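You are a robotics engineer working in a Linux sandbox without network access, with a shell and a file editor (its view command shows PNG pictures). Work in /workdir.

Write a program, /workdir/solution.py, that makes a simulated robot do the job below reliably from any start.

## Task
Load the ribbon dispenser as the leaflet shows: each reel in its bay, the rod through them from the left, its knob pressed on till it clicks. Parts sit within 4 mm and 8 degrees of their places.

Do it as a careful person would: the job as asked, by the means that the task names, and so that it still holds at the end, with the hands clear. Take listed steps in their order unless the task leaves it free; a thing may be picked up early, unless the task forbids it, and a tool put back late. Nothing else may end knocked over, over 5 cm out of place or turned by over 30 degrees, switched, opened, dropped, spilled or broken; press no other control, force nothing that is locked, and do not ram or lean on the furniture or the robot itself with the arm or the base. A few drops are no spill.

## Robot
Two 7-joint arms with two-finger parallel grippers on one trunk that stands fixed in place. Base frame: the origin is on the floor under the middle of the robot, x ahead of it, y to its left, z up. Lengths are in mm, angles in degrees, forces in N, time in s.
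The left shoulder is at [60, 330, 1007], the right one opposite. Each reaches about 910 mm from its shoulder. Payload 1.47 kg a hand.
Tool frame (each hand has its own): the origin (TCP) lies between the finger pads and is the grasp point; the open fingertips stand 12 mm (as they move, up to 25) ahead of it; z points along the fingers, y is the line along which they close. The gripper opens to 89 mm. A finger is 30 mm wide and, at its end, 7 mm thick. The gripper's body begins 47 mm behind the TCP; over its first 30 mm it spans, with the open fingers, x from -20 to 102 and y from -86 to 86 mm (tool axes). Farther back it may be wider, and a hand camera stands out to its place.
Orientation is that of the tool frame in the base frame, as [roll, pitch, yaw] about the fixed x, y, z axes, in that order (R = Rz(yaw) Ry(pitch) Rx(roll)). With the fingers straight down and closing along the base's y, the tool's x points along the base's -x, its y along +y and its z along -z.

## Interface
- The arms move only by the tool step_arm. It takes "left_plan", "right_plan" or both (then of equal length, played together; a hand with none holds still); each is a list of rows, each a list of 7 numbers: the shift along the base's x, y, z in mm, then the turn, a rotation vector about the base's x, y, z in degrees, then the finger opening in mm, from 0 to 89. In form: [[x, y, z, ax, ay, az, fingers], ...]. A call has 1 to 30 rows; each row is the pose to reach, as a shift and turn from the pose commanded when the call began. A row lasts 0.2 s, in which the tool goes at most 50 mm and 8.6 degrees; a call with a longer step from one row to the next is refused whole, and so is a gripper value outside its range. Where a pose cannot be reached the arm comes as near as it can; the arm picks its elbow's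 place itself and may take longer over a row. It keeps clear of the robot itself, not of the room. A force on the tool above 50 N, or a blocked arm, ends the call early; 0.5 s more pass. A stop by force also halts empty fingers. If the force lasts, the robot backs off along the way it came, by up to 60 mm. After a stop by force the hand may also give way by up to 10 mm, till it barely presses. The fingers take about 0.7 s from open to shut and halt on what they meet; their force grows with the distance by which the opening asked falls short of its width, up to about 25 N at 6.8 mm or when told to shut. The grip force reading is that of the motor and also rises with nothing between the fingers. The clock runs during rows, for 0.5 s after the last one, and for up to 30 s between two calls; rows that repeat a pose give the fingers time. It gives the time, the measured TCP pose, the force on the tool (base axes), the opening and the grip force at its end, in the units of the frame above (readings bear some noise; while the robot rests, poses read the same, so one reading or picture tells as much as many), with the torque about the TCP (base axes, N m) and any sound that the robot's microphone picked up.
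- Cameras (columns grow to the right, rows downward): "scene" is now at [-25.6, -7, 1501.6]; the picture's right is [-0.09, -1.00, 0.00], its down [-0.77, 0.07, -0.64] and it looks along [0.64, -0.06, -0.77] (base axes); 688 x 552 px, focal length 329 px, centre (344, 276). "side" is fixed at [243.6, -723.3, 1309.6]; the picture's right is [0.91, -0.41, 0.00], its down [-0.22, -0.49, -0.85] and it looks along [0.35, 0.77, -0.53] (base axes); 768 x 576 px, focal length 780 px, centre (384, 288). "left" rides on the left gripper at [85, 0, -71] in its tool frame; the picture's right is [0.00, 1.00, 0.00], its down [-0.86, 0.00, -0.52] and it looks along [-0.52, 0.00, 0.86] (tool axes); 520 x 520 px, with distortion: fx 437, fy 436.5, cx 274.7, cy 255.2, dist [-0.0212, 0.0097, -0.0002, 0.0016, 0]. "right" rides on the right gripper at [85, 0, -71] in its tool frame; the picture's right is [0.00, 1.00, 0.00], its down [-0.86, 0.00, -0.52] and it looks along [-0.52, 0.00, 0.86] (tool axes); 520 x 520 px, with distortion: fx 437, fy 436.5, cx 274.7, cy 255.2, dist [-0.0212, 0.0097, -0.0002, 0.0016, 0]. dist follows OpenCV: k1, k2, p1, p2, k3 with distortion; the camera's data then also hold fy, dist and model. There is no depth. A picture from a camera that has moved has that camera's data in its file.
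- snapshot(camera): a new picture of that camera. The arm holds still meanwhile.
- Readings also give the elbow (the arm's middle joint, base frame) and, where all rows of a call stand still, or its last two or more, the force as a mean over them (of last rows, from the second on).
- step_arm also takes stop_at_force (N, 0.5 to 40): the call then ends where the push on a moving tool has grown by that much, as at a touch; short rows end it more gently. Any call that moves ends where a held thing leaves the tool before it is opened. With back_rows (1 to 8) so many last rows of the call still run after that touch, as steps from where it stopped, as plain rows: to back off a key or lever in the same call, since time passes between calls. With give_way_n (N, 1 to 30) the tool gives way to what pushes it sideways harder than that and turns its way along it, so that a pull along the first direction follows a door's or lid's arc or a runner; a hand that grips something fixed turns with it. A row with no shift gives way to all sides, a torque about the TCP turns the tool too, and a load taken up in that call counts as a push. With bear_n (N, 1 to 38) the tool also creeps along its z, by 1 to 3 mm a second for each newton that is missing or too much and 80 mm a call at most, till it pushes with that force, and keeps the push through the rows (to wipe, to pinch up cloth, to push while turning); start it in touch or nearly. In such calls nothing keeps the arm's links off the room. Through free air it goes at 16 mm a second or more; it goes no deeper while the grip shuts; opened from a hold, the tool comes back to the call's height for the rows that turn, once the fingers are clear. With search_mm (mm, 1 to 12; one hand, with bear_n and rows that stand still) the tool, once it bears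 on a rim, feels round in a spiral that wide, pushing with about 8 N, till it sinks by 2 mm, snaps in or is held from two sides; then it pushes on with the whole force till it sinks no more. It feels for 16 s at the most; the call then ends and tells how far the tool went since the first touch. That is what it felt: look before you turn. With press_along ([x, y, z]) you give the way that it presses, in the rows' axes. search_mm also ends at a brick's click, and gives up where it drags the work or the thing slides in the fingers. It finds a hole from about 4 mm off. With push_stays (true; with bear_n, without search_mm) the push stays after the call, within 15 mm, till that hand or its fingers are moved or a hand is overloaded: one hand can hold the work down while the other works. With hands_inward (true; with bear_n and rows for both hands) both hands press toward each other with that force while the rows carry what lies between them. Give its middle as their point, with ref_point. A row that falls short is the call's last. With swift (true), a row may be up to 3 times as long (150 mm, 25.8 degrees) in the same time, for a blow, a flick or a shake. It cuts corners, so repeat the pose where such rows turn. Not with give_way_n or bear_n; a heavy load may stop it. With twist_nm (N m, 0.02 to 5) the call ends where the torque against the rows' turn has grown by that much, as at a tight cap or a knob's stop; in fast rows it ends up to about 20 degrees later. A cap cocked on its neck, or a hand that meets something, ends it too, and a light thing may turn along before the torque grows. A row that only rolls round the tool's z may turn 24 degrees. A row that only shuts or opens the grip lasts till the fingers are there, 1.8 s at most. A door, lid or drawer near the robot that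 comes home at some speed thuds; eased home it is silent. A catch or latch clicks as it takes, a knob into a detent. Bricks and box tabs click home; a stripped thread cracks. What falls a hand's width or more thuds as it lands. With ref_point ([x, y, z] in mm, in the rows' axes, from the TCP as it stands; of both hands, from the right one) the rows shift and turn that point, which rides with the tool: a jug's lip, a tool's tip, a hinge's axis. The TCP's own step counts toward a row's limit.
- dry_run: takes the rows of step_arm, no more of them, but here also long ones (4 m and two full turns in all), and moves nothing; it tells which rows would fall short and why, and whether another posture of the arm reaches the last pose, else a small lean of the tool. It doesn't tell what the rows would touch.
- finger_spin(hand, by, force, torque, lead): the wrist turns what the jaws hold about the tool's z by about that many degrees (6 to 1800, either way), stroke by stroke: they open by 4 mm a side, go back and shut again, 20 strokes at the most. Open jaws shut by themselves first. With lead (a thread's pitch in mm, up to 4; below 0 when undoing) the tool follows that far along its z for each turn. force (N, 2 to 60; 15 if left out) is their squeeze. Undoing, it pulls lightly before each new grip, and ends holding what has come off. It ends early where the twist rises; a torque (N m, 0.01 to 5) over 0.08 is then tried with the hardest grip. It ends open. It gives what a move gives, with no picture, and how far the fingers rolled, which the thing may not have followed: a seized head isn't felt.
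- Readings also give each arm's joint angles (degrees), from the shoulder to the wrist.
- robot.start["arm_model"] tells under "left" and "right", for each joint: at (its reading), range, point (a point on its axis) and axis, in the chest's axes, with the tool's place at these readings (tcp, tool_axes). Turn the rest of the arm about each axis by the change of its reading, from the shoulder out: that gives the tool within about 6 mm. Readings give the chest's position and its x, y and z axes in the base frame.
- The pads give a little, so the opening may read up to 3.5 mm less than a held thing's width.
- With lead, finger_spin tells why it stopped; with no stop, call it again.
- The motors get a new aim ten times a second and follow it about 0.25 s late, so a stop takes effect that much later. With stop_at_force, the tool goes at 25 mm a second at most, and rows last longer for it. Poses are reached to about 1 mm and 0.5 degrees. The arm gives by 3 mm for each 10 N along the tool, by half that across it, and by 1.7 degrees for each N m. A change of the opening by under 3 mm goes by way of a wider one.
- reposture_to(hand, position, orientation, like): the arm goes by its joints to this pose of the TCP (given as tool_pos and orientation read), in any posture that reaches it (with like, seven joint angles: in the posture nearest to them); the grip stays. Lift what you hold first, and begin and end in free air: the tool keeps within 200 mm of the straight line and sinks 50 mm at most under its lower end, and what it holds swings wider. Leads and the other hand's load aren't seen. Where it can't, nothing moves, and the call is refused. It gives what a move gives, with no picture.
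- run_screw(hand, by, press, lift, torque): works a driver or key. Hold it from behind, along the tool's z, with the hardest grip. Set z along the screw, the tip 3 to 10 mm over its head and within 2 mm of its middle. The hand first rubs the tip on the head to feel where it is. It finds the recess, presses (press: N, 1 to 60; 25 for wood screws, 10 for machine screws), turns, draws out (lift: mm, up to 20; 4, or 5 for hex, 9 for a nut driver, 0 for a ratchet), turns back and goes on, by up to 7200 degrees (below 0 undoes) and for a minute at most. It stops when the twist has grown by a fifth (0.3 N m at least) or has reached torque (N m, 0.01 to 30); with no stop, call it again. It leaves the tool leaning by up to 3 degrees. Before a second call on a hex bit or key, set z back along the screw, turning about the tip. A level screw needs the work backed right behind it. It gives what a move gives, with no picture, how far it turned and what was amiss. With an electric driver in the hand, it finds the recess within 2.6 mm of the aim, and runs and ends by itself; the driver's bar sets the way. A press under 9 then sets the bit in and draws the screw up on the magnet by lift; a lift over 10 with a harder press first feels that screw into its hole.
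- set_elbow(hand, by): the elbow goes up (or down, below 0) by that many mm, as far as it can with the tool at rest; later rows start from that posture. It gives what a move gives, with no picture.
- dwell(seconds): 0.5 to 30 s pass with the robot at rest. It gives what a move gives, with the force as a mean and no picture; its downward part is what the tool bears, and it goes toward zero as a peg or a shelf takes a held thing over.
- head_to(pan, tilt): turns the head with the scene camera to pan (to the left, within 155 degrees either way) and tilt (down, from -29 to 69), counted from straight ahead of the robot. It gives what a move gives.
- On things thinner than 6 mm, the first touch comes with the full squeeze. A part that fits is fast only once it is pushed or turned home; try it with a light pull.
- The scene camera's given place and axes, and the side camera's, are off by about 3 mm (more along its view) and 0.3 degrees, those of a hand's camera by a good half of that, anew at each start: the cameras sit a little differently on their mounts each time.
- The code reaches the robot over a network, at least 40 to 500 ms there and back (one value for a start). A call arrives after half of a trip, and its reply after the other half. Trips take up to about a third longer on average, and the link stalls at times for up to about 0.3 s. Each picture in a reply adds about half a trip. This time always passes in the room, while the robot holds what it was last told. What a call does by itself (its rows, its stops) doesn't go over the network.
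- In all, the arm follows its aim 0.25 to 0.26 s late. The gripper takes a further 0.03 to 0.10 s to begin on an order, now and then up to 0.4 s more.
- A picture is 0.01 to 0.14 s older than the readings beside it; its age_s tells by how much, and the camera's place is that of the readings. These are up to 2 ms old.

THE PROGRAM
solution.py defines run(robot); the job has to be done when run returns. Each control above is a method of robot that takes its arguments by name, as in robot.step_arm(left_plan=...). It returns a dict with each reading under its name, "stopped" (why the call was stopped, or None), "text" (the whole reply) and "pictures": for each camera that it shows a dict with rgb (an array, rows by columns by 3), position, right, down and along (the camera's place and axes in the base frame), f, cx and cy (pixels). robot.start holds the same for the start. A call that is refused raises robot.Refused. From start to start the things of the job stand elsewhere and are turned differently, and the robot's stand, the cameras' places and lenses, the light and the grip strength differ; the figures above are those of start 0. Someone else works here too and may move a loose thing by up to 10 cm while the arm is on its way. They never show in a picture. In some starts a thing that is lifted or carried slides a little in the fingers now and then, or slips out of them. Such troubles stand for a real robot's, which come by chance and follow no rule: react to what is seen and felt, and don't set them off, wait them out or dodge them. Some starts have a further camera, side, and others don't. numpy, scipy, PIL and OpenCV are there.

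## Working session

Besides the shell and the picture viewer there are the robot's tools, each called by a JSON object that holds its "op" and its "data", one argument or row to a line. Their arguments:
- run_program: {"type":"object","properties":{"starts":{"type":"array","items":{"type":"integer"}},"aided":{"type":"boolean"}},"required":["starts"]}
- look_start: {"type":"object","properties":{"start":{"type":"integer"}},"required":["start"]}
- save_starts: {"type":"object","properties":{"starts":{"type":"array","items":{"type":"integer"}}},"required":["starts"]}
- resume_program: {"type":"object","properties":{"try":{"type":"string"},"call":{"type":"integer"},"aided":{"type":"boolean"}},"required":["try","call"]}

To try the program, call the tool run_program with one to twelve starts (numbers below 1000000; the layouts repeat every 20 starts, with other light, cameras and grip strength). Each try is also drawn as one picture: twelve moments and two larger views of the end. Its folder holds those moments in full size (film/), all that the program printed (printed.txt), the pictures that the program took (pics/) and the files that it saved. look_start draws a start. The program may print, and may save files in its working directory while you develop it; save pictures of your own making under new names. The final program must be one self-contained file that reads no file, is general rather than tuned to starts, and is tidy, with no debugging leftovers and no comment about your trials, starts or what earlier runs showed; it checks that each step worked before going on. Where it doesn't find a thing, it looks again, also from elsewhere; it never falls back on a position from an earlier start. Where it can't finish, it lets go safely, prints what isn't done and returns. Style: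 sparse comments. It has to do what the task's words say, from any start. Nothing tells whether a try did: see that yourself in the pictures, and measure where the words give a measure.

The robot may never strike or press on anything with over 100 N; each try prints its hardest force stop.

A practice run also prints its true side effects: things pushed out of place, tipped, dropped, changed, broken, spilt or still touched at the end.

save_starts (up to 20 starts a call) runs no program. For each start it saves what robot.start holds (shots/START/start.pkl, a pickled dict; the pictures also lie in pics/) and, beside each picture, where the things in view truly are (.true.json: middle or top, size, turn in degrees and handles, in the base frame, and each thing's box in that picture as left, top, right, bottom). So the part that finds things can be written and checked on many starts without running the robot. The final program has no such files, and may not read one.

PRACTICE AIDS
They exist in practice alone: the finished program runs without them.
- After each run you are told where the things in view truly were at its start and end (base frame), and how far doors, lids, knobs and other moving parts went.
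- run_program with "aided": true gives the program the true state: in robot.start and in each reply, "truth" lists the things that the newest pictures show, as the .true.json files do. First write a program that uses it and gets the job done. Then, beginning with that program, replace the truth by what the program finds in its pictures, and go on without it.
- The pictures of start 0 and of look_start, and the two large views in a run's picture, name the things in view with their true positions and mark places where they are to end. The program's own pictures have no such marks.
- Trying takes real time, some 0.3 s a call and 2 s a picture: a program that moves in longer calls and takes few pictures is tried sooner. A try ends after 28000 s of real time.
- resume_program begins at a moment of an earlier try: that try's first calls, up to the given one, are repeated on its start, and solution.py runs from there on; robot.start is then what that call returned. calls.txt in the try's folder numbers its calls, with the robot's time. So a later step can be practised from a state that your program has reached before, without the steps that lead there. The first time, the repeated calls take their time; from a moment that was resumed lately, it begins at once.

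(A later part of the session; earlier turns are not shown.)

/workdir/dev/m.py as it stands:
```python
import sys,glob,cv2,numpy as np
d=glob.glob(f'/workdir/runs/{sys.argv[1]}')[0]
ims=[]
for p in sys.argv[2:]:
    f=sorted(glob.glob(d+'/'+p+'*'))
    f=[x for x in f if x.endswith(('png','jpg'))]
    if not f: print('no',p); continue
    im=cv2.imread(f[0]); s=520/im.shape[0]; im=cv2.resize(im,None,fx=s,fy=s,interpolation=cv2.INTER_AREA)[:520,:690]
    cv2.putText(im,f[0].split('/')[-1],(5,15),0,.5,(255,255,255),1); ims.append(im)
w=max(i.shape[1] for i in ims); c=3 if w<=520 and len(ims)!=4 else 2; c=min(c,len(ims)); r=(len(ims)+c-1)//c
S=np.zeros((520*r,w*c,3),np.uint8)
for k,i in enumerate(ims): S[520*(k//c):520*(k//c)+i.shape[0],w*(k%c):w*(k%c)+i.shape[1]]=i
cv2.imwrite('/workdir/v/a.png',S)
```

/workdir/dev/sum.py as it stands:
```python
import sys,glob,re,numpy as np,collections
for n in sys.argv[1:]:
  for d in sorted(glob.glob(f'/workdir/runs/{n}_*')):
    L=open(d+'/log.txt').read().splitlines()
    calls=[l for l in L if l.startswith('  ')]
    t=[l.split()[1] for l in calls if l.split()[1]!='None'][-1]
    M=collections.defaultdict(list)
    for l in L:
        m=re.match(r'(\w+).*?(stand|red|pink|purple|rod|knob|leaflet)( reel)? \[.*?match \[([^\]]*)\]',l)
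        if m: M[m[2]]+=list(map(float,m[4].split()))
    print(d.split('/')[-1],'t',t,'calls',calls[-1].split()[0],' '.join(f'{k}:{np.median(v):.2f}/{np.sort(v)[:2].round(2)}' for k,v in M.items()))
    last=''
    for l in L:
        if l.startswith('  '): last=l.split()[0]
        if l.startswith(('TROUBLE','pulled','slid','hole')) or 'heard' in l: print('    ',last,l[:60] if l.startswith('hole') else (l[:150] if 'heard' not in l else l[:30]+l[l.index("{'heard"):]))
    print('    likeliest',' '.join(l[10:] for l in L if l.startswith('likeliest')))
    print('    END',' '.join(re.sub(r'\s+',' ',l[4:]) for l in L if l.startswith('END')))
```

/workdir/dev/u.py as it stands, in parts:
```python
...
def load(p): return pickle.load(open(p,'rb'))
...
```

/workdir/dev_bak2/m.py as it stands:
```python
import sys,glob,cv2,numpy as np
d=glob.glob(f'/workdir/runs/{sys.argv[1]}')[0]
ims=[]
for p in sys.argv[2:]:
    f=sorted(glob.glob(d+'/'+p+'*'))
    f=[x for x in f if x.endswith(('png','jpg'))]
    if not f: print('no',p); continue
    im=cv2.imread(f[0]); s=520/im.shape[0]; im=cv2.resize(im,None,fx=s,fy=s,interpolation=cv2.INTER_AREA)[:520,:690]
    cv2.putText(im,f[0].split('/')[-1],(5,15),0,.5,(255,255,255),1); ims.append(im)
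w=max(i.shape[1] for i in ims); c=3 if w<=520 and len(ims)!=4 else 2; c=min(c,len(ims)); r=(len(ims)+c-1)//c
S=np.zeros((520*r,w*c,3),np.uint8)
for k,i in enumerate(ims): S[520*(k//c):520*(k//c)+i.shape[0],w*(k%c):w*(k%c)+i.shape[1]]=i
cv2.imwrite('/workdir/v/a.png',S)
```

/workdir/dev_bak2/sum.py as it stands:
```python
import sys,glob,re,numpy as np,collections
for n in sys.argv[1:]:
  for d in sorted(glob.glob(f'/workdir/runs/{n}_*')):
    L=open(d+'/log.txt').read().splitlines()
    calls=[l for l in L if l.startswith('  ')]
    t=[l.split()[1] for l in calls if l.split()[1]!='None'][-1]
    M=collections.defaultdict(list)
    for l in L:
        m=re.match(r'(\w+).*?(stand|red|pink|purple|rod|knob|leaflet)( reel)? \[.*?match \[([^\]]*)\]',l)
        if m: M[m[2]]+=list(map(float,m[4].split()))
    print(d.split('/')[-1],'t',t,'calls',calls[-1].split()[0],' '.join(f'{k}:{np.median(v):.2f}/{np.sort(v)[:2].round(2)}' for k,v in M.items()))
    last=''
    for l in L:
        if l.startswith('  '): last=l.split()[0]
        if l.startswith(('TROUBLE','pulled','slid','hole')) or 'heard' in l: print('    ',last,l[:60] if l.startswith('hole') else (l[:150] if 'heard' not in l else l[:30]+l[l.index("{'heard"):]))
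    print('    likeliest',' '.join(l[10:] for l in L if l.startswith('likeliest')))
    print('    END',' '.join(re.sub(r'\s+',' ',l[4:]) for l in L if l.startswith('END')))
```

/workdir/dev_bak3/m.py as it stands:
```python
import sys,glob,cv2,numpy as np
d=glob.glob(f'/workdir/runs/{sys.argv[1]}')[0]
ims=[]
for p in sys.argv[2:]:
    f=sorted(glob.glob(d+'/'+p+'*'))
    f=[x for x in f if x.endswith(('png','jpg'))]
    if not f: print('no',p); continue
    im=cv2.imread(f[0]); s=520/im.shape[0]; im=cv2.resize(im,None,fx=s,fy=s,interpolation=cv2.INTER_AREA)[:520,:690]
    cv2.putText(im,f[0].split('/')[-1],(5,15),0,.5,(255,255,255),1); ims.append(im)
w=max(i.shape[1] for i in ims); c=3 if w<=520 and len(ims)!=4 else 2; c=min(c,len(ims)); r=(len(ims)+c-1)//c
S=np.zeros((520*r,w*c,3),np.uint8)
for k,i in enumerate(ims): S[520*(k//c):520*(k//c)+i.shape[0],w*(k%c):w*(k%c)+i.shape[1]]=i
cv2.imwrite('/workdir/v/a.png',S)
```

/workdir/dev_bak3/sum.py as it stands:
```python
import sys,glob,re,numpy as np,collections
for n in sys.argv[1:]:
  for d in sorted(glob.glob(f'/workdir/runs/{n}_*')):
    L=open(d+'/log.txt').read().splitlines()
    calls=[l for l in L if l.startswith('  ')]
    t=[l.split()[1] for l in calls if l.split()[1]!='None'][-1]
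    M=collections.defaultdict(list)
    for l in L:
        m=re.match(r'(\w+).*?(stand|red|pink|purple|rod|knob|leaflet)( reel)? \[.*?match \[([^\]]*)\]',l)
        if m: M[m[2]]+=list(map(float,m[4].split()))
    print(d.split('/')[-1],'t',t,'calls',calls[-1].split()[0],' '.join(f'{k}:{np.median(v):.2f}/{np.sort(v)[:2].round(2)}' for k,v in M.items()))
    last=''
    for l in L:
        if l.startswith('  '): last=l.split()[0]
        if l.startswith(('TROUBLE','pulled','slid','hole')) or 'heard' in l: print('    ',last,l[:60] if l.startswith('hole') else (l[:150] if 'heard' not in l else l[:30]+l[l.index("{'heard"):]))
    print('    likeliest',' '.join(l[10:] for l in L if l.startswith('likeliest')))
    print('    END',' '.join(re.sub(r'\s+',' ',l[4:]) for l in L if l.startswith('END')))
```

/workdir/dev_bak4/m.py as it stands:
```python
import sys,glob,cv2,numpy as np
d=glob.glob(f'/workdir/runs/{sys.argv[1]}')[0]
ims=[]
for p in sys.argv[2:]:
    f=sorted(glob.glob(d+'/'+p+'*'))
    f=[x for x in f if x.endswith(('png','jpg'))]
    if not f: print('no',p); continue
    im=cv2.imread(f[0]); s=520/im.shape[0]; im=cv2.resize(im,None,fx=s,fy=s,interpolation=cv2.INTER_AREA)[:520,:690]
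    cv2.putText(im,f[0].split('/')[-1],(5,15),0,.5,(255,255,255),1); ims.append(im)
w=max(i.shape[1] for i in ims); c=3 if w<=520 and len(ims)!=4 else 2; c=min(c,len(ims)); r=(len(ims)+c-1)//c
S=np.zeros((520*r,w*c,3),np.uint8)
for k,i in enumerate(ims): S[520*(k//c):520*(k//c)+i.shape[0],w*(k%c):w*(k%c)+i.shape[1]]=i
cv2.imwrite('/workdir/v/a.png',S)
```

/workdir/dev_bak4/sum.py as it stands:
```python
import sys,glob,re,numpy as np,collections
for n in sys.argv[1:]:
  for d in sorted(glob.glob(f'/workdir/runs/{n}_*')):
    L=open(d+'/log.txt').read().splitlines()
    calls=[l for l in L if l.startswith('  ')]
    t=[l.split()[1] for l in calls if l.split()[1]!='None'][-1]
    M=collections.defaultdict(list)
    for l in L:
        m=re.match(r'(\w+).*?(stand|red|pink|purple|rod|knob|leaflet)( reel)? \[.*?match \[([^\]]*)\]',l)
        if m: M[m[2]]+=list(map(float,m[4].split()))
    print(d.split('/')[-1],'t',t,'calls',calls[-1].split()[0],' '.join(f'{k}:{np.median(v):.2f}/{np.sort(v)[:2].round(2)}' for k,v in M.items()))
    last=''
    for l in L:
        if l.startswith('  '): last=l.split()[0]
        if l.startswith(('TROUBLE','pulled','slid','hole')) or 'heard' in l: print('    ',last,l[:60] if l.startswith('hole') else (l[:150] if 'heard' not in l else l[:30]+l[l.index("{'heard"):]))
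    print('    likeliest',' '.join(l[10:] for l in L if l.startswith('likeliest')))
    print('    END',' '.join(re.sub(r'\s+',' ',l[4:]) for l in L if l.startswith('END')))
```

{"op": "run_program", "data": {
  "starts": [1044,1047,1048,1053,1054,1055,1056,1059,1042,1043,1045,1046],
  "aided": false
}}

```text
start 1044: the program ran to its end; ended at 1112 s after 385 calls; force stops 0; side effects: dispenser rod on the floor; picture: runs/018_start1044/film.png
truly, at the start (base frame, mm): ribbon dispenser stand middle [637.0, -80.0, 774.0], turned -31.0 degrees; satin ribbon reel middle [632.0, -266.0, 777.0], turned 176.0 degrees; satin ribbon reel middle [563.0, -261.0, 777.0], turned 176.0 degrees; satin ribbon reel middle [689.0, -269.0, 777.0], turned 176.0 degrees; dispenser rod middle [622.0, 261.0, 766.0], turned -67.0 degrees; rod knob middle [668.0, 208.0, 764.0], turned 77.0 degrees; peg holder middle [525.0, 665.0, 758.0], turned -90.0 degrees; stamp handle middle [625.0, 665.0, 790.0], turned -90.0 degrees; letter peg middle [470.0, 480.0, 767.0], turned -90.0 degrees; letter peg middle [470.0, 850.0, 767.0], turned -90.0 degrees; letter peg middle [525.0, 480.0, 767.0], turned -90.0 degrees; handle rest middle [625.0, 665.0, 749.0], turned -90.0 degrees; letter peg middle [525.0, 850.0, 767.0], turned -90.0 degrees; letter rack middle [525.0, 480.0, 750.0], turned -90.0 degrees; letter peg middle [580.0, 480.0, 767.0], turned -90.0 degrees; letter rack middle [525.0, 850.0, 750.0], turned -90.0 degrees
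truly, at the end (base frame, mm): ribbon dispenser stand middle [598.0, -5.0, 774.0], turned -88.0 degrees; satin ribbon reel middle [597.0, 30.0, 788.0], turned -178.0 degrees; satin ribbon reel middle [598.0, -1.0, 789.0], turned 2.0 degrees; satin ribbon reel middle [599.0, -35.0, 789.0], turned 2.0 degrees; dispenser rod middle [447.0, 81.0, 8.0], turned -109.0 degrees; rod knob middle [668.0, 208.0, 764.0], turned -33.0 degrees; letter peg middle [470.0, 480.0, 767.0], turned -90.0 degrees; letter peg middle [525.0, 480.0, 767.0], turned -90.0 degrees; letter rack middle [525.0, 480.0, 750.0], turned -90.0 degrees; letter peg middle [580.0, 480.0, 767.0], turned -90.0 degrees; peg holder middle [525.0, 665.0, 758.0], turned -90.0 degrees; spool cradle middle [620.0, -265.0, 752.0], turned -4.0 degrees; stamp handle middle [625.0, 665.0, 790.0], turned -90.0 degrees
While setting the stand: the stand slipped out of the fingers.
While threading the rod: the rod slipped out of the fingers.
While threading the rod: the rod slipped out of the fingers.
While threading the rod: the rod was not found.
While threading the rod: the rod was not found.
While threading the rod: the rod was not found.
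Stopped, since the rod was not found. Not done: threading the rod, pressing the knob on

start 1047: the program ran to its end; ended at 651 s after 302 calls; force stops 0; side effects: none; picture: runs/018_start1047/film.png
truly, at the start (base frame, mm): ribbon dispenser stand middle [550.0, -21.0, 774.0], turned -172.0 degrees; satin ribbon reel middle [550.0, -319.0, 777.0], turned -179.0 degrees; satin ribbon reel middle [481.0, -321.0, 777.0], turned -179.0 degrees; satin ribbon reel middle [607.0, -318.0, 777.0], turned -179.0 degrees; dispenser rod middle [488.0, 196.0, 766.0], turned -73.0 degrees; rod knob middle [528.0, 138.0, 764.0], turned 71.0 degrees; rod rest middle [514.0, 184.0, 753.0], turned -106.0 degrees; letter peg middle [480.0, 430.0, 767.0], turned -90.0 degrees; letter peg middle [425.0, 430.0, 767.0], turned -90.0 degrees; letter rack middle [425.0, 430.0, 750.0], turned -90.0 degrees; letter peg middle [370.0, 430.0, 767.0], turned -90.0 degrees; spool cradle middle [538.0, -320.0, 752.0], turned 1.0 degrees; leaflet middle [744.0, -95.0, 873.0], turned -90.0 degrees
truly, at the end (base frame, mm): ribbon dispenser stand middle [543.0, -46.0, 774.0], turned -90.0 degrees; satin ribbon reel middle [543.0, -12.0, 789.0], turned 0.0 degrees; satin ribbon reel middle [543.0, -42.0, 789.0], turned 0.0 degrees; satin ribbon reel middle [542.0, -77.0, 789.0], turned 0.0 degrees; dispenser rod middle [543.0, -42.0, 791.0], turned 0.0 degrees; rod knob middle [542.0, -114.0, 791.0], turned 0.0 degrees; letter peg middle [370.0, 430.0, 767.0], turned -90.0 degrees; letter peg middle [425.0, 430.0, 767.0], turned -90.0 degrees; letter rack middle [425.0, 430.0, 750.0], turned -90.0 degrees; letter peg middle [480.0, 430.0, 767.0], turned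 -90.0 degrees; peg holder middle [425.0, 615.0, 758.0], turned -90.0 degrees; stamp handle middle [525.0, 615.0, 790.0], turned -90.0 degrees; spool cradle middle [538.0, -320.0, 752.0], turned 1.0 degrees; handle rest middle [525.0, 615.0, 749.0], turned -90.0 degrees; rod rest middle [515.0, 184.0, 753.0], turned -106.0 degrees
The dispenser is loaded.

start 1048: the program ran to its end; ended at 1012 s after 419 calls; force stops 0; side effects: none; picture: runs/018_start1048/film.png
truly, at the start (base frame, mm): ribbon dispenser stand middle [612.0, -64.0, 774.0], turned 166.0 degrees; satin ribbon reel middle [697.0, -242.0, 777.0], turned 174.0 degrees; satin ribbon reel middle [628.0, -235.0, 777.0], turned 174.0 degrees; satin ribbon reel middle [754.0, -248.0, 777.0], turned 174.0 degrees; dispenser rod middle [602.0, 211.0, 766.0], turned -70.0 degrees; rod knob middle [645.0, 156.0, 764.0], turned 75.0 degrees; rod rest middle [628.0, 202.0, 753.0], turned -102.0 degrees; letter peg middle [470.0, 480.0, 767.0], turned -90.0 degrees; letter peg middle [525.0, 480.0, 767.0], turned -90.0 degrees; letter rack middle [525.0, 480.0, 750.0], turned -90.0 degrees; letter peg middle [580.0, 480.0, 767.0], turned -90.0 degrees
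truly, at the end (base frame, mm): ribbon dispenser stand middle [610.0, -16.0, 774.0], turned -90.0 degrees; satin ribbon reel middle [610.0, 18.0, 789.0], turned 180.0 degrees; satin ribbon reel middle [610.0, -13.0, 789.0], turned 0.0 degrees; satin ribbon reel middle [610.0, -47.0, 789.0], turned 0.0 degrees; dispenser rod middle [610.0, -13.0, 791.0], turned 0.0 degrees; rod knob middle [610.0, -84.0, 791.0], turned 180.0 degrees; letter peg middle [470.0, 480.0, 767.0], turned -90.0 degrees; letter peg middle [525.0, 480.0, 767.0], turned -90.0 degrees; letter rack middle [525.0, 480.0, 750.0], turned -90.0 degrees; letter peg middle [580.0, 480.0, 767.0], turned -90.0 degrees; peg holder middle [525.0, 665.0, 758.0], turned -90.0 degrees; stamp handle middle [625.0, 665.0, 790.0], turned -90.0 degrees
While loading the red reel: the red reel slipped out of the fingers.
While loading the red reel: the fingers met something at the red reel.
The dispenser is loaded.

start 1053: the program ran to its end; ended at 645 s after 318 calls; force stops 0; side effects: none; picture: runs/018_start1053/film.png
truly, at the start (base frame, mm): ribbon dispenser stand middle [621.0, -88.0, 774.0], turned -155.0 degrees; satin ribbon reel middle [645.0, -273.0, 777.0], turned -173.0 degrees; satin ribbon reel middle [577.0, -282.0, 777.0], turned -173.0 degrees; satin ribbon reel middle [702.0, -266.0, 777.0], turned -173.0 degrees; dispenser rod middle [603.0, 193.0, 766.0], turned -66.0 degrees; rod knob middle [650.0, 140.0, 764.0], turned 79.0 degrees; rod rest middle [630.0, 185.0, 753.0], turned -98.0 degrees; spool cradle middle [634.0, -274.0, 752.0], turned 7.0 degrees; letter peg middle [470.0, 480.0, 767.0], turned -90.0 degrees; letter peg middle [525.0,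 480.0, 767.0], turned -90.0 degrees
truly, at the end (base frame, mm): ribbon dispenser stand middle [603.0, -29.0, 774.0], turned -92.0 degrees; satin ribbon reel middle [605.0, 6.0, 789.0], turned 178.0 degrees; satin ribbon reel middle [603.0, -24.0, 789.0], turned 178.0 degrees; satin ribbon reel middle [602.0, -59.0, 789.0], turned 178.0 degrees; dispenser rod middle [603.0, -24.0, 791.0], turned 178.0 degrees; rod knob middle [600.0, -96.0, 791.0], turned 178.0 degrees; letter peg middle [470.0, 480.0, 767.0], turned -90.0 degrees; letter peg middle [525.0, 480.0, 767.0], turned -90.0 degrees; letter rack middle [525.0, 480.0, 750.0], turned -90.0 degrees; letter peg middle [580.0, 480.0, 767.0], turned -90.0 degrees; peg holder middle [525.0, 665.0, 758.0], turned -90.0 degrees; spool cradle middle [634.0, -275.0, 752.0], turned 8.0 degrees; stamp handle middle [625.0, 665.0, 790.0], turned -90.0 degrees
While setting the stand: the stand slipped out of the fingers.
The dispenser is loaded.

start 1054: the program ran to its end; ended at 310 s after 135 calls; force stops 0; side effects: none; picture: runs/018_start1054/film.png
truly, at the start (base frame, mm): ribbon dispenser stand middle [600.0, -90.0, 774.0], turned 111.0 degrees; satin ribbon reel middle [628.0, -339.0, 777.0], turned -173.0 degrees; satin ribbon reel middle [560.0, -348.0, 777.0], turned -173.0 degrees; satin ribbon reel middle [685.0, -332.0, 777.0], turned -173.0 degrees; dispenser rod middle [613.0, 206.0, 766.0], turned -73.0 degrees; rod knob middle [653.0, 149.0, 764.0], turned 72.0 degrees; rod rest middle [639.0, 195.0, 753.0], turned -105.0 degrees; letter peg middle [470.0, 430.0, 767.0], turned -90.0 degrees; letter peg middle [525.0, 430.0, 767.0], turned -90.0 degrees
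truly, at the end (base frame, mm): ribbon dispenser stand middle [632.0, -32.0, 774.0], turned -97.0 degrees; satin ribbon reel middle [557.0, -170.0, 767.0], turned 140.0 degrees; satin ribbon reel middle [560.0, -348.0, 777.0], turned -82.0 degrees; satin ribbon reel middle [685.0, -332.0, 777.0], turned -83.0 degrees; dispenser rod middle [613.0, 206.0, 766.0], turned -73.0 degrees; rod knob middle [653.0, 149.0, 764.0], turned 72.0 degrees; letter peg middle [470.0, 430.0, 767.0], turned -90.0 degrees; spool cradle middle [616.0, -340.0, 752.0], turned 7.0 degrees; letter peg middle [525.0, 430.0, 767.0], turned -90.0 degrees; letter rack middle [525.0, 430.0, 750.0], turned -90.0 degrees; letter peg middle [580.0, 430.0, 767.0], turned -90.0 degrees; peg holder middle [525.0, 615.0, 758.0], turned -90.0 degrees; stamp handle middle [625.0, 615.0, 790.0], turned -90.0 degrees; handle rest middle [625.0, 615.0, 749.0], turned -90.0 degrees
While setting the stand: the stand slipped out of the fingers.
While loading the red reel: the red reel slipped out of the fingers.
While loading the red reel: the right arm was stopped on its way.
While loading the red reel: the right arm was stopped on its way.
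While loading the red reel: the right arm was stopped on its way.
While loading the red reel: the right arm was stopped on its way.
While loading the red reel: the right arm was stopped on its way.
While loading the red reel: the right arm was stopped on its way.
While loading the red reel: the right arm was stopped on its way.
While loading the red reel: the right arm was stopped on its way.
While loading the red reel: the right arm was stopped on its way.
Stopped, since the right arm was stopped on its way. Not done: loading the red reel, loading the pink reel, loading the purple reel, threading the rod, pressing the knob on

start 1055: the program ran to its end; ended at 620 s after 289 calls; force stops 0; side effects: none; picture: runs/018_start1055/film.png
truly, at the start (base frame, mm): ribbon dispenser stand middle [592.0, -157.0, 774.0], turned 121.0 degrees; satin ribbon reel middle [598.0, -328.0, 777.0], turned -169.0 degrees; satin ribbon reel middle [530.0, -342.0, 777.0], turned -169.0 degrees; satin ribbon reel middle [654.0, -317.0, 777.0], turned -169.0 degrees; dispenser rod middle [534.0, 192.0, 766.0], turned -74.0 degrees; rod knob middle [572.0, 134.0, 764.0], turned 70.0 degrees; spool cradle middle [586.0, -330.0, 752.0], turned 11.0 degrees; rod rest middle [559.0, 180.0, 753.0], turned -107.0 degrees
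truly, at the end (base frame, mm): ribbon dispenser stand middle [573.0, -68.0, 774.0], turned -90.0 degrees; satin ribbon reel middle [573.0, -34.0, 789.0], turned 0.0 degrees; satin ribbon reel middle [573.0, -65.0, 789.0], turned -2.0 degrees; satin ribbon reel middle [573.0, -99.0, 789.0], turned -180.0 degrees; dispenser rod middle [573.0, -65.0, 791.0], turned 180.0 degrees; rod knob middle [573.0, -136.0, 791.0], turned 180.0 degrees; letter peg middle [420.0, 430.0, 767.0], turned -90.0 degrees; letter peg middle [475.0, 430.0, 767.0], turned -90.0 degrees; letter rack middle [475.0, 430.0, 750.0], turned -90.0 degrees; letter peg middle [530.0, 430.0, 767.0], turned -90.0 degrees; peg holder middle [475.0, 615.0, 758.0], turned -90.0 degrees; stamp handle middle [575.0, 615.0, 790.0], turned -90.0 degrees; spool cradle middle [586.0, -331.0, 752.0], turned 11.0 degrees; handle rest middle [575.0, 615.0, 749.0], turned -90.0 degrees; rod rest middle [559.0, 180.0, 753.0], turned -107.0 degrees
The dispenser is loaded.

start 1056: the program ran to its end; ended at 711 s after 324 calls; force stops 0; side effects: none; picture: runs/018_start1056/film.png
truly, at the start (base frame, mm): ribbon dispenser stand middle [677.0, -28.0, 774.0], turned -53.0 degrees; satin ribbon reel middle [684.0, -276.0, 777.0], turned -158.0 degrees; satin ribbon reel middle [620.0, -301.0, 777.0], turned -158.0 degrees; satin ribbon reel middle [737.0, -255.0, 777.0], turned -158.0 degrees; dispenser rod middle [658.0, 244.0, 766.0], turned -61.0 degrees; rod knob middle [709.0, 196.0, 764.0], turned 84.0 degrees; peg holder middle [575.0, 665.0, 758.0], turned -90.0 degrees; letter peg middle [520.0, 850.0, 767.0], turned -90.0 degrees; letter peg middle [520.0, 480.0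, 767.0], turned -90.0 degrees; stamp handle middle [675.0, 665.0, 790.0], turned -90.0 degrees; letter peg middle [575.0, 850.0, 767.0], turned -90.0 degrees; letter peg middle [575.0, 480.0, 767.0], turned -90.0 degrees; letter rack middle [575.0, 850.0, 750.0], turned -90.0 degrees; handle rest middle [675.0, 665.0, 749.0], turned -90.0 degrees; letter rack middle [575.0, 480.0, 750.0], turned -90.0 degrees; letter peg middle [630.0, 850.0, 767.0], turned -90.0 degrees
truly, at the end (base frame, mm): ribbon dispenser stand middle [626.0, 1.0, 774.0], turned -90.0 degrees; satin ribbon reel middle [626.0, 36.0, 789.0], turned 0.0 degrees; satin ribbon reel middle [626.0, 6.0, 789.0], turned 0.0 degrees; satin ribbon reel middle [626.0, -29.0, 789.0], turned 0.0 degrees; dispenser rod middle [626.0, 5.0, 791.0], turned 0.0 degrees; rod knob middle [626.0, -66.0, 791.0], turned 0.0 degrees; letter peg middle [520.0, 480.0, 767.0], turned -90.0 degrees; letter peg middle [575.0, 480.0, 767.0], turned -90.0 degrees; letter rack middle [575.0, 480.0, 750.0], turned -90.0 degrees; letter peg middle [630.0, 480.0, 767.0], turned -90.0 degrees; peg holder middle [575.0, 665.0, 758.0], turned -90.0 degrees
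The dispenser is loaded.

start 1059: the program ran to its end; ended at 1444 s after 669 calls; force stops 0; side effects: none; picture: runs/018_start1059/film.png
truly, at the start (base frame, mm): ribbon dispenser stand middle [699.0, -42.0, 774.0], turned -136.0 degrees; satin ribbon reel middle [750.0, -219.0, 777.0], turned -180.0 degrees; satin ribbon reel middle [681.0, -220.0, 777.0], turned -180.0 degrees; satin ribbon reel middle [807.0, -219.0, 777.0], turned -180.0 degrees; dispenser rod middle [730.0, 205.0, 766.0], turned -70.0 degrees; rod knob middle [772.0, 149.0, 764.0], turned 74.0 degrees; rod rest middle [756.0, 195.0, 753.0], turned -103.0 degrees
truly, at the end (base frame, mm): ribbon dispenser stand middle [682.0, 0.0, 774.0], turned -90.0 degrees; satin ribbon reel middle [682.0, 35.0, 789.0], turned -180.0 degrees; satin ribbon reel middle [682.0, 4.0, 789.0], turned 13.0 degrees; satin ribbon reel middle [682.0, -30.0, 789.0], turned 0.0 degrees; dispenser rod middle [682.0, 5.0, 791.0], turned 0.0 degrees; rod knob middle [681.0, -67.0, 791.0], turned 0.0 degrees; letter peg middle [570.0, 530.0, 767.0], turned -90.0 degrees; letter peg middle [625.0, 530.0, 767.0], turned -90.0 degrees; letter rack middle [625.0, 530.0, 750.0], turned -90.0 degrees; letter peg middle [680.0, 530.0, 767.0], turned -90.0 degrees
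While pressing the knob on: the knob cannot be turned the right way.
While pressing the knob on: the knob cannot be turned the right way.
While pressing the knob on: the knob cannot be turned the right way.
The dispenser is loaded.

start 1042: the program ran to its end; ended at 495 s after 261 calls; force stops 0; side effects: none; picture: runs/018_start1042/film.png
truly, at the start (base frame, mm): ribbon dispenser stand middle [617.0, 5.0, 774.0], turned -74.0 degrees; satin ribbon reel middle [596.0, -267.0, 777.0], turned 157.0 degrees; satin ribbon reel middle [533.0, -239.0, 777.0], turned 157.0 degrees; satin ribbon reel middle [648.0, -289.0, 777.0], turned 157.0 degrees; dispenser rod middle [555.0, 209.0, 766.0], turned -67.0 degrees; rod knob middle [600.0, 156.0, 764.0], turned 78.0 degrees; rod rest middle [582.0, 201.0, 753.0], turned -100.0 degrees; spool cradle middle [585.0, -262.0, 752.0], turned -23.0 degrees; letter peg middle [420.0, 480.0, 767.0], turned -90.0 degrees; letter peg middle [475.0, 480.0, 767.0], turned -90.0 degrees; letter peg middle [530.0, 480.0, 767.0], turned -90.0 degrees; letter rack middle [475.0, 480.0, 750.0], turned -90.0 degrees; leaflet middle [794.0, -45.0, 873.0], turned -90.0 degrees
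truly, at the end (base frame, mm): ribbon dispenser stand middle [617.0, 7.0, 774.0], turned -74.0 degrees; satin ribbon reel middle [608.0, 40.0, 789.0], turned 16.0 degrees; satin ribbon reel middle [616.0, 11.0, 789.0], turned 16.0 degrees; satin ribbon reel middle [626.0, -22.0, 789.0], turned 16.0 degrees; dispenser rod middle [616.0, 10.0, 791.0], turned -164.0 degrees; rod knob middle [636.0, -58.0, 791.0], turned 16.0 degrees; letter peg middle [420.0, 480.0, 767.0], turned -90.0 degrees; letter peg middle [475.0, 480.0, 767.0], turned -90.0 degrees; letter rack middle [475.0, 480.0, 750.0], turned -90.0 degrees; letter peg middle [530.0, 480.0, 767.0], turned -90.0 degrees; peg holder middle [475.0, 665.0, 758.0], turned -90.0 degrees; spool cradle middle [585.0, -262.0, 752.0], turned -23.0 degrees; stamp handle middle [575.0, 665.0, 790.0], turned -90.0 degrees; handle rest middle [575.0, 665.0, 749.0], turned -90.0 degrees; rod rest middle [582.0, 201.0, 753.0], turned -99.0 degrees
The dispenser is loaded.

start 1043: the program ran to its end; ended at 743 s after 311 calls; force stops 0; side effects: none; picture: runs/018_start1043/film.png
truly, at the start (base frame, mm): ribbon dispenser stand middle [702.0, 37.0, 774.0], turned 73.0 degrees; satin ribbon reel middle [679.0, -148.0, 777.0], turned -180.0 degrees; satin ribbon reel middle [610.0, -148.0, 777.0], turned -180.0 degrees; satin ribbon reel middle [736.0, -148.0, 777.0], turned -180.0 degrees; dispenser rod middle [667.0, 273.0, 766.0], turned -35.0 degrees; rod knob middle [734.0, 252.0, 764.0], turned 110.0 degrees; rod rest middle [694.0, 281.0, 753.0], turned -68.0 degrees; letter peg middle [520.0, 530.0, 767.0], turned -90.0 degrees; letter peg middle [575.0, 530.0, 767.0], turned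 -90.0 degrees; letter rack middle [575.0, 530.0, 750.0], turned -90.0 degrees; letter peg middle [630.0, 530.0, 767.0], turned -90.0 degrees
truly, at the end (base frame, mm): ribbon dispenser stand middle [635.0, 0.0, 774.0], turned -90.0 degrees; satin ribbon reel middle [635.0, 33.0, 789.0], turned -180.0 degrees; satin ribbon reel middle [635.0, 3.0, 789.0], turned -180.0 degrees; satin ribbon reel middle [635.0, -32.0, 789.0], turned -179.0 degrees; dispenser rod middle [635.0, 3.0, 791.0], turned -180.0 degrees; rod knob middle [635.0, -69.0, 791.0], turned 0.0 degrees; letter peg middle [520.0, 530.0, 767.0], turned -90.0 degrees; letter peg middle [575.0, 530.0, 767.0], turned -90.0 degrees; letter rack middle [575.0, 530.0, 750.0], turned -90.0 degrees; letter peg middle [630.0, 530.0, 767.0], turned -90.0 degrees
The dispenser is loaded.

start 1045: the program ran to its end; ended at 659 s after 291 calls; force stops 0; side effects: none; picture: runs/018_start1045/film.png
truly, at the start (base frame, mm): ribbon dispenser stand middle [628.0, -166.0, 774.0], turned -122.0 degrees; satin ribbon reel middle [652.0, -305.0, 777.0], turned -180.0 degrees; satin ribbon reel middle [583.0, -305.0, 777.0], turned -180.0 degrees; satin ribbon reel middle [709.0, -305.0, 777.0], turned -180.0 degrees; dispenser rod middle [593.0, 96.0, 766.0], turned -46.0 degrees; rod knob middle [655.0, 63.0, 764.0], turned 99.0 degrees; spool cradle middle [640.0, -305.0, 752.0], turned 0.0 degrees; rod rest middle [621.0, 98.0, 753.0], turned -78.0 degrees
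truly, at the end (base frame, mm): ribbon dispenser stand middle [579.0, -96.0, 774.0], turned -90.0 degrees; satin ribbon reel middle [579.0, -62.0, 789.0], turned -180.0 degrees; satin ribbon reel middle [579.0, -92.0, 789.0], turned 180.0 degrees; satin ribbon reel middle [579.0, -127.0, 789.0], turned 180.0 degrees; dispenser rod middle [579.0, -92.0, 791.0], turned 180.0 degrees; rod knob middle [578.0, -164.0, 791.0], turned 0.0 degrees; letter peg middle [470.0, 430.0, 767.0], turned -90.0 degrees; letter peg middle [525.0, 430.0, 767.0], turned -90.0 degrees; letter rack middle [525.0, 430.0, 750.0], turned -90.0 degrees; letter peg middle [580.0, 430.0, 767.0], turned -90.0 degrees; peg holder middle [525.0, 615.0, 758.0], turned -90.0 degrees; stamp handle middle [625.0, 615.0, 790.0], turned -90.0 degrees; spool cradle middle [640.0, -305.0, 752.0], turned 0.0 degrees; handle rest middle [625.0, 615.0, 749.0], turned -90.0 degrees
The dispenser is loaded.

start 1046: the program ran to its end; ended at 834 s after 392 calls; force stops 0; side effects: none; picture: runs/018_start1046/film.png
truly, at the start (base frame, mm): ribbon dispenser stand middle [639.0, -53.0, 774.0], turned 54.0 degrees; satin ribbon reel middle [636.0, -210.0, 777.0], turned -169.0 degrees; satin ribbon reel middle [569.0, -224.0, 777.0], turned -169.0 degrees; satin ribbon reel middle [692.0, -199.0, 777.0], turned -169.0 degrees; dispenser rod middle [601.0, 211.0, 766.0], turned -73.0 degrees; rod knob middle [641.0, 153.0, 764.0], turned 72.0 degrees; spool cradle middle [625.0, -213.0, 752.0], turned 11.0 degrees; rod rest middle [627.0, 200.0, 753.0], turned -106.0 degrees; letter peg middle [470.0, 430.0, 767.0], turned -90.0 degrees; letter peg middle [525.0, 430.0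, 767.0], turned -90.0 degrees; letter rack middle [525.0, 430.0, 750.0], turned -90.0 degrees; letter peg middle [580.0, 430.0, 767.0], turned -90.0 degrees
truly, at the end (base frame, mm): ribbon dispenser stand middle [611.0, -18.0, 774.0], turned -90.0 degrees; satin ribbon reel middle [611.0, 16.0, 789.0], turned 180.0 degrees; satin ribbon reel middle [611.0, -14.0, 789.0], turned 180.0 degrees; satin ribbon reel middle [611.0, -49.0, 789.0], turned 180.0 degrees; dispenser rod middle [611.0, -14.0, 791.0], turned 180.0 degrees; rod knob middle [611.0, -86.0, 791.0], turned 0.0 degrees; letter peg middle [470.0, 430.0, 767.0], turned -90.0 degrees; letter peg middle [525.0, 430.0, 767.0], turned -90.0 degrees; letter rack middle [525.0, 430.0, 750.0], turned -90.0 degrees; letter peg middle [580.0, 430.0, 767.0], turned -90.0 degrees; peg holder middle [525.0, 615.0, 758.0], turned -90.0 degrees; stamp handle middle [625.0, 615.0, 790.0], turned -90.0 degrees; handle rest middle [625.0, 615.0, 749.0], turned -90.0 degrees; spool cradle middle [625.0, -213.0, 752.0], turned 11.0 degrees
While loading the red reel: the red reel does not go into its bay.
The dispenser is loaded.
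```

```bash
cd /workdir && cat > dev/l.py <<'E'
import sys,re
run,a,b=sys.argv[1],int(sys.argv[2]),int(sys.argv[3]); w=int(sys.argv[4]) if len(sys.argv)>4 else 150; n=0
for l in open(f'/workdir/runs/{run}/log.txt'):
    if l.startswith('  '): n=int(l.split()[0])
    if a<=n<=b and 'snapshot' not in l: print(re.sub(r'\s+',' ',l).replace('array','').replace('[ ','[').replace('. ',' ')[:w])
E
python dev/sum.py 018 | grep "start\|TROUBLE\|slid" | cut -c1-100; python dev/l.py 018_start1054 84 112 230
```

```text
018_start1042 t 495.0 calls 261 leaflet:0.66/[0.66] stand:0.54/[0.22 0.43] red:0.65/[0.61 0.62] pink
018_start1043 t 743.0 calls 311 leaflet:0.67/[0.67] stand:0.48/[0.21 0.23] red:0.58/[0.51 0.55] pink
018_start1044 t 1112.0 calls 385 leaflet:0.66/[0.66] stand:0.52/[0.17 0.18] red:0.68/[0.62 0.62] pin
     30 TROUBLE the stand slipped out of the fingers
     183 TROUBLE the rod slipped out of the fingers
     206 TROUBLE the rod slipped out of the fingers
     267 TROUBLE the rod was not found
     322 TROUBLE the rod was not found
     383 TROUBLE the rod was not found
018_start1045 t 658.3 calls 291 leaflet:0.68/[0.68] stand:0.54/[0.24 0.33] red:0.63/[0.54 0.59] pink
018_start1046 t 833.6 calls 392 leaflet:0.74/[0.74] stand:0.54/[0.21 0.47] red:0.64/[0.59 0.59] pink
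     108 TROUBLE the red reel does not go into its bay
018_start1047 t 650.9 calls 302 leaflet:0.77/[0.77] stand:0.55/[0.18 0.45] red:0.61/[0.56 0.6 ] pink
018_start1048 t 1011.4 calls 419 leaflet:0.68/[0.68] stand:0.50/[0.16 0.21] red:0.60/[0.07 0.1 ] pin
     73 TROUBLE the red reel slipped out of the fingers
     95 TROUBLE the fingers met something at the red reel
018_start1053 t 644.7 calls 318 leaflet:0.78/[0.78] stand:0.50/[0.19 0.31] red:0.57/[0.5  0.55] pink
     30 TROUBLE the stand slipped out of the fingers
018_start1054 t 309.8 calls 135 leaflet:0.76/[0.76] stand:0.52/[0.2  0.22] red:0.68/[0.07 0.58] pink
     31 TROUBLE the stand slipped out of the fingers
     72 TROUBLE the red reel slipped out of the fingers
     110 TROUBLE the right arm was stopped on its way
     113 TROUBLE the right arm was stopped on its way
     116 TROUBLE the right arm was stopped on its way
     119 TROUBLE the right arm was stopped on its way
     122 TROUBLE the right arm was stopped on its way
     125 TROUBLE the right arm was stopped on its way
     128 TROUBLE the right arm was stopped on its way
     131 TROUBLE the right arm was stopped on its way
     134 TROUBLE the right arm was stopped on its way
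018_start1055 t 620.2 calls 289 leaflet:0.76/[0.76] stand:0.50/[0.2 0.4] red:0.60/[0.56 0.58] pink:0
018_start1056 t 710.8 calls 324 leaflet:0.63/[0.63] stand:0.54/[0.2  0.46] red:0.64/[0.54 0.54] pink
018_start1059 t 1443.5 calls 669 leaflet:0.78/[0.78] stand:0.56/[0.21 0.46] red:0.67/[0.62 0.63] pin
     333 TROUBLE the knob cannot be turned the right way
     459 TROUBLE the knob cannot be turned the right way
     585 TROUBLE the knob cannot be turned the right way
track red reel [636.01 -45.34 791.06] yaw -81.21 pitch 0.87 match [0.07] 
search red reel [533.98 -86.12 750.63] yaw 77.37 pitch -89.26 match [0.71] 
 85 205.4 right n6 [-100.8 -41.4 -0.1 0.1 -0 0.1 89 ] -> [511.9, -60.2, 901.1] F [-0.12, 0.04, 0.05] gap 88.8 J [25 110 -92] 
track red reel [533.52 -86.15 750.74] yaw 129.33 pitch -89.17 match [0.73] 
track pink reel [558.74 -348.63 775.95] yaw 4.54 pitch 0.12 match [0.56] 
track purple reel [682.55 -327.62 779.44] yaw 8.70 pitch -1.54 match [0.58] 
 88 228.5 right n30 [-18.2 -32.2 -44.3 55 -17 -107.7 76 ] -> [493.0, -92.2, 857.1] F [0.3, 0.0, 0.5] gap 76.0 J [-70 132 -143] 
 89 230.1 right n5 [-0.8 -1.4 -2 0.5 -2.1 -5.1 76 ] -> [492.7, -93.9, 854.3] F [0.25, -0.07, 0.2] gap 76.0 J [-73 132 -133] 
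 90 233.0 right n11 [0 0.2 -53.4 0 0 0 76 ] 6 -> [492.7, -93.1, 801.0] F [-0.8, -0.5, -0.3] gap 76.0 J [-66 133 -106] 
track red reel [533.98 -86.96 750.66] yaw -166.58 pitch -89.55 match [0.74] 
pick red reel [534.08 -86.8 749.67] yaw 148.47 pitch -89.69 match [0.68 0.69] 
 93 237.9 right n3 [12.5 1.8 -11.4 -0.4 -0.1 -0 76 ] -> [505.2, -91.8, 789.1] F [0.06, -0.16, -0.19] gap 76.0 J [-64 131 -100] 
 94 240.1 right n8 [24.2 4.2 -19.8 0 0 0 76 ] 4 -> [529.0, -87.5, 769.1] F [-0.4, -0.1, 0.1] gap 76.0 J [-62 126 -94] 
 95 241.8 right n3 [0 0 0 0 0 0 0.] -> [529.3, -87.6, 769.3] F [0.0, -0.08, 0.06] gap 53.5 J [-62 126 -94] 
 96 243.0 right n3 [0 0 10 -0 0 0 0.] -> [529.5, -87.4, 779.4] F [-0.38, 0.24, 0.03] gap 53.5 J [-62 127 -94] 
 97 244.6 right n5 [-0.1 -0.1 63.3 0 -0 0 0 ] -> [529.0, -88.4, 842.9] F [-0.38, -0.02, 0.04] gap 53.5 J [-68 128 -96] 
track red reel [532.35 -87.75 824 ] yaw -167.09 pitch -88.37 match [0.69] ('local', ([-12.25, 0.04, 14.67]), ([-44.98, 0.23, 35.49])) 
 100 253.1 right n30 [15.9 -78.1 1.4 53.4 55.5 -92.4 0 ] -> [545.8, -165.8, 844.2] F [0.8, -0.3, -0.7] gap 53.5 J [50 83 -53] 
 101 256.9 right n16 [4.9 -24.2 0.4 19.4 -8.5 -32.6 0 ] -> [549.9, -189.7, 844.9] F [0.33, -0.09, 0.0] gap 53.5 J [66 113 -26] 
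 102 260.0 right n12 [0 -0.3 -58.6 0 0 0 0 ] 6 -> [550.4, -190.0, 786.0] F [1.5, -0.2, -0.2] gap 53.5 J [57 115 -24] 
 103 262.0 right n6 [0 0 -11 0 0 0 0.] 3.0 -> [549.5, -189.6, 775.7] F [0.4, -0.4, -1.2] gap 53.5 J [56 115 -24] 
 104 264.6 right n16 [0 0 -9 0 0 0 0.] 1.8 -> [550.1, -189.9, 772.0] F [-0.1, -0.1, 0.7] gap 53.5 J [55 115 -24] stopped in row 10 (right hand): the force on the tool changed by as much as was asked; the commanded pose now lies on
 106 267.0 right n3 [0 0 0 0 0 0 0.] -> [550.1, -189.9, 772.0] F [0.09, -0.17, 0.22] gap 53.5 J [55 115 -24] 
 107 268.5 right n3 [0 0 0 0 0 0 73.] -> [550.1, -189.9, 772.0] F [0.07, -0.39, 0.18] gap 72.1 J [55 115 -24] 
 108 270.3 right n6 [0 0 86.9 -0 -0 -0 73 ] -> [550.4, -189.9, 858.8] F [-0.18, 0.04, 0.13] gap 72.1 J [69 113 -23] 
 109 277.2 right n30 [-149.1 -178.8 127.4 -31.7 -21.3 145 73 ] -> [401.1, -368.6, 985.7] F [-0.5, -0.6, 0.8] gap 72.1 J [97 107 -155] 
 110 279.0 right n17 [-51.1 -61.3 43.7 7 -7.3 51 73 ] -> [376.6, -395.6, 1004.1] F [-0.1, 0.2, 0.1] gap 72.1 J [110 116 -175] 
TROUBLE the right arm was stopped on its way 
 111 280.3 left n3 [-0.1 0.1 1 0 0 0 89 ] -> [349.8, 430.2, 1032.3] F [-0.08, -0.31, -0.05] gap 88.8 J [1 137 -90] 
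 112 281.5 right n3 [0.1 0 0 -0.1 0.1 -0 73 ] -> [376.7, -395.6, 1004.1] F [-0.08, 0.09, -0.11] gap 72.1 J [110 116 -175] 
```

```bash
cd /workdir && python dev/l.py 018_start1054 113 116 330; python dev/l.py 018_start1054 134 136 330; python - <<'E'
import json,pickle,numpy as np
r=json.load(open('runs/018_start1054/read105.json' if 0 else 'runs/018_start1054/read099.json'))['read']
print({k:v for k,v in r.items() if k.startswith('right')})
s=pickle.load(open('shots/0/start.pkl','rb')); print(s['arm_model']['right']['range'])
E
grep -n "^110\|^ *110 " runs/018_start1054/calls.txt | cut -c1-300
python dev/l.py 018_start1044 172 208 170
```

```text
 113 283.0 right n20 [232.8 390 -113 4.8 0.3 87.7 89 ] -> [392.2, -366.5, 995.2] F [0.0, -0.2, 0.7] gap 88.3 J [109 115 -175] 
TROUBLE the right arm was stopped on its way 
 114 284.2 left n3 [0 0.1 1 0 0 0 89 ] -> [349.7, 429.9, 1033.2] F [-0.21, -0.25, 0.03] gap 88.8 J [1 137 -90] 
 115 285.5 right n3 [-0.4 0.1 -0.1 -0.3 -0 0 89 ] -> [390.8, -366.7, 995.3] F [0.11, -0.16, 0.13] gap 88.3 J [109 115 -175] 
 116 286.7 right n19 [217.7 360.8 -104 4.1 0.7 81.9 89 ] -> [399.3, -350.0, 990.4] F [-0.9, 0.1, -0.5] gap 88.3 J [108 114 -175] 
TROUBLE the right arm was stopped on its way 
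 134 308.9 right n16 [189.2 297.1 -80.7 2.8 2.3 70 89 ] -> [421.7, -296.9, 970.2] F [-0.1, 0.5, 0.4] gap 88.3 J [105 113 -176] 
TROUBLE the right arm was stopped on its way 
 135 309.8 right n8 [-71.7 -133.1 59.8 4.1 0.3 9.2 89 ] -> [417.7, -302.1, 971.3] F [0.0, -0.1, -0.5] gap 88.3 J [106 115 -176] 
{'right_tool_pos': [529.0, -88.3, 842.8], 'right_orientation': [-179.8, -50.1, 9.1], 'right_ft_force': [0.5, 0.3, 0.1], 'right_mean force': [0.18, 0.09, -0.28], 'right_moment': [-0.03, 0.02, 0.0], 'right_finger_gap': 53.5, 'right_gripper_force': 27.5, 'right_joint angles': [105.7, 45.4, -67.6, 128.0, 148.4, 8.4, -95.7], 'right_elbow': [46.2, -101.5, 1197.4]}
[[-175.0, 175.0], [-116.0, 118.0], [-175.0, 175.0], [-3.0, 181.0], [-175.0, 175.0], [-95.0, 178.0], [-175.0, 175.0]]
110:110 279.0 s step_arm
 172 392.7 left n8 [14.8 28.9 -39.6 -0.7 0.2 30 44 ] -> [636.1, 332.7, 848.6] F [0.13, 0.26, -0.31] gap 43.3 J [4 100 -99] 
 173 394.1 left n4 [-0.3 -0.1 -17.2 0 0 0 44 ] 6 -> [635.5, 332.0, 830.2] F [-0.7, -0.6, 0.4] gap 43.3 J [4 101 -98] 
track rod [633.48 323.35 767.17] yaw -100.02 pitch 0.21 match [0.69] 
pick rod [633.46 323.28 766.85] yaw -100.01 pitch -0.22 match [0.66 0.71] 
 176 397.5 left n3 [-0.6 -1.8 -12.7 -0 0.1 0 44 ] -> [635.2, 331.7, 817.9] F [0.16, 0.13, -0.14] gap 43.3 J [4 102 -98] 
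 177 399.9 left n9 [-0.4 -1 -32 0 0 0 44 ] 4 -> [634.1, 330.2, 786.2] F [0.3, 0.5, -1.0] gap 43.3 J [4 103 -98] 
 178 401.4 left n3 [0 0 0 0 0 0 0.] -> [634.3, 330.3, 786.0] F [-0.07, 0.0, 0.07] gap 21.7 J [4 103 -98] 
 179 402.7 left n3 [0 0 10 -0 -0 0 0.] -> [633.6, 329.3, 795.6] F [-0.04, 0.18, -0.77] gap 21.7 J [4 103 -98] 
 180 404.2 left n4 [0.5 0.4 24.5 -0.1 0 0 0 ] -> [634.6, 330.4, 820.5] F [-0.33, 0.06, -0.29] gap 21.7 J [4 102 -98] 
 181 406.8 left n8 [-43.3 -117 10.8 -0.2 0.1 11.9 0 ] -> [591.1, 213.6, 832.4] F [0.05, -0.24, 0.38] gap 0.0 J [6 110 -74] stopped in row 8 (left hand): the held thing le
 183 409.7 left n3 [0 0 0 0 0 0 41.] -> [591.1, 213.6, 832.4] F [0.35, -0.06, 0.07] gap 41.4 J [6 110 -74] 
TROUBLE the rod slipped out of the fingers 
 184 411.0 left n3 [0 0 0 0 0 0 41.] -> [591.1, 213.6, 832.4] F [0.04, -0.12, -0.01] gap 41.4 J [6 110 -74] 
 185 412.2 right n3 [-0.2 -0.2 0.3 -0 -0.1 -0 89 ] -> [350.0, -430.2, 1030.1] F [0.0, -0.14, -0.04] gap 88.9 J [1 137 -90] 
 186 413.5 left n3 [0 0 26 -0 0 0 41.] -> [591.4, 214.1, 857.7] F [-0.42, -0.04, 0.36] gap 41.4 J [6 108 -74] 
 187 417.7 left n16 [-241.2 216.2 172 0.2 0 18.1 41 ] -> [349.3, 430.1, 1029.7] F [-0.35, -0.07, -0.23] gap 41.4 J [-8 137 -84] 
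 188 422.7 right n21 [224.9 453.4 -139.2 -0.9 0 60 89 ] -> [574.4, 23.2, 890.1] F [-0.07, 0.2, -0.12] gap 88.9 J [26 83 -85] 
track stand [598.69 -4.65 740 ] yaw -88.12 pitch -0.00 match [0.53] 
track red reel [596.95 30.13 789.21] yaw -88.23 pitch 0.30 match [0.7] ('local', ([-34.82, -0.59, 49.21]), ([57.29, -0.12, 0.3 ])) 
verify 0.3 red reel [596.95 30.13 789.21] yaw -88.23 pitch 0.30 match [0.7] ('local', ([-34.82, -0.59, 49.21]), ([57.29, -0.12, 0.3 ])) 
track pink reel [598.29 -0.73 789.3 ] yaw -88.28 pitch 0.20 match [0.76] ('local', ([-3.94, -0.28, 49.3 ]), ([57.3 , -0.17, 0.2 ])) 
verify 0.3 pink reel [598.29 -0.73 789.3 ] yaw -88.28 pitch 0.20 match [0.76] ('local', ([-3.94, -0.28, 49.3 ]), ([57.3 , -0.17, 0.2 ])) 
track purple reel [599.53 -34.67 789.15] yaw -88.21 pitch 0.12 match [0.74] ('local', ([30.03, -0.15, 49.15]), ([57.3 , -0.1 , 0.12])) 
verify 0.2 purple reel [599.53 -34.67 789.15] yaw -88.21 pitch 0.12 match [0.74] ('local', ([30.03, -0.15, 49.15]), ([57.3 , -0.1 , 0.12])) 
 191 432.0 right n21 [-224.7 -453.2 139.5 0.8 0.3 -60 89 ] -> [349.9, -430.2, 1031.1] F [-0.04, 0.1, 0.15] gap 88.9 J [1 137 -90] 
 194 437.6 left n15 [218.6 -250.1 -142.4 0.8 -0.1 -60 89 ] -> [568.0, 180.3, 887.8] F [0.33, -0.4, -0.17] gap 88.1 J [5 110 -112] 
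track rod [596.5 212.63 785.15] yaw -90.84 pitch 1.77 match [0.12] 
search rod [596.73 228.31 758.45] yaw -87.62 pitch -7.83 match [0.64] 
 197 471.9 left n11 [28.2 57.2 -40.2 -0.8 0.1 42.4 44 ] -> [595.9, 236.9, 847.5] F [-0.04, -0.06, -0.22] gap 43.4 J [-2 109 -78] 
 198 473.7 left n5 [0.2 0.2 -24 0 0 0 44 ] 6 -> [596.8, 236.8, 823.9] F [0.7, -0.3, 0.6] gap 43.4 J [-2 110 -79] 
track rod [595.61 227.18 760.4 ] yaw -88.21 pitch -7.08 match [0.58] 
pick rod [595.65 226.72 761.01] yaw -88.22 pitch -6.38 match [0.58 0.62] 
 201 477.1 left n3 [-1 -1.6 -14.4 0 0.2 -0.6 44 ] -> [596.4, 235.9, 809.0] F [-0.09, -0.32, -0.12] gap 43.4 J [-1 110 -79] 
 202 479.5 left n9 [-1 -0.2 -32 0 0 0 44 ] 4 -> [594.8, 235.6, 777.0] F [0.8, -0.6, 0.0] gap 43.4 J [-1 111 -79] 
 203 481.2 left n3 [0 0 0 0 0 0 0.] -> [594.7, 235.6, 776.9] F [-0.15, 0.27, 0.2] gap 21.5 J [-1 111 -79] 
 204 482.5 left n3 [0 0 10 0 -0 -0 0.] -> [595.3, 235.6, 786.7] F [0.01, -0.05, -0.35] gap 21.5 J [-1 111 -79] 
 205 484.0 left n4 [-0.2 0 37.8 -0 -0.1 -0 0 ] -> [595.2, 234.9, 825.5] F [-0.06, 0.06, 0.46] gap 0.0 J [-1 110 -79] 
 206 485.7 left n3 [0 0 0 0 0 0 41.] -> [595.2, 234.9, 825.5] F [-0.07, -0.02, -0.16] gap 40.5 J [-1 110 -78] {'heard': 'thud'} 
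TROUBLE the rod slipped out of the fingers 
 207 486.9 left n3 [0.2 -0.4 0.4 -0 -0.1 0 41 ] -> [595.2, 234.9, 825.5] F [0.18, -0.11, 0.25] gap 40.5 J [-1 110 -78] 
 208 488.2 right n3 [0.4 0 0.4 0 -0.1 0.1 89 ] -> [350.3, -430.1, 1030.9] F [-0.18, 0.25, -0.37] gap 88.9 J [1 137 -90] 
```

```bash
cd /workdir && ls runs/018_start1044 | grep "^o\(19\|20\|21\)"; python dev/m.py 018_start1044 'o196_*search' 'o200_*pick' ; grep -c thud runs/0*/log.txt | grep -v ":0"
```

```text
o190_062_track_stand.jpg
o190_063_track_red.jpg
o190_064_verify_red.jpg
o190_065_track_pink.jpg
o190_066_verify_pink.jpg
o190_067_track_purple.jpg
o190_068_verify_purple.jpg
o193_room.png
o196_069_track_rod.jpg
o196_070_search_rod.jpg
o200_071_track_rod.jpg
o200_072_pick_rod.jpg
o200_073_pick_rod.jpg
o213_074_track_stand.jpg
o213_075_track_red.jpg
o213_076_verify_red.jpg
o213_077_track_pink.jpg
o213_078_verify_pink.jpg
o213_079_track_purple.jpg
o213_080_verify_purple.jpg
o216_room.png
o219_081_track_rod.jpg
runs/010_start4/log.txt:1
runs/011_start2/log.txt:1
runs/011_start3/log.txt:1
runs/011_start4/log.txt:2
runs/012_start10/log.txt:2
runs/012_start11/log.txt:1
runs/012_start13/log.txt:1
runs/012_start2/log.txt:2
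runs/012_start8/log.txt:1
runs/013_start4/log.txt:1
runs/015_start19/log.txt:1
runs/016_start5/log.txt:1
runs/016_start9/log.txt:1
runs/018_start1044/log.txt:1
```

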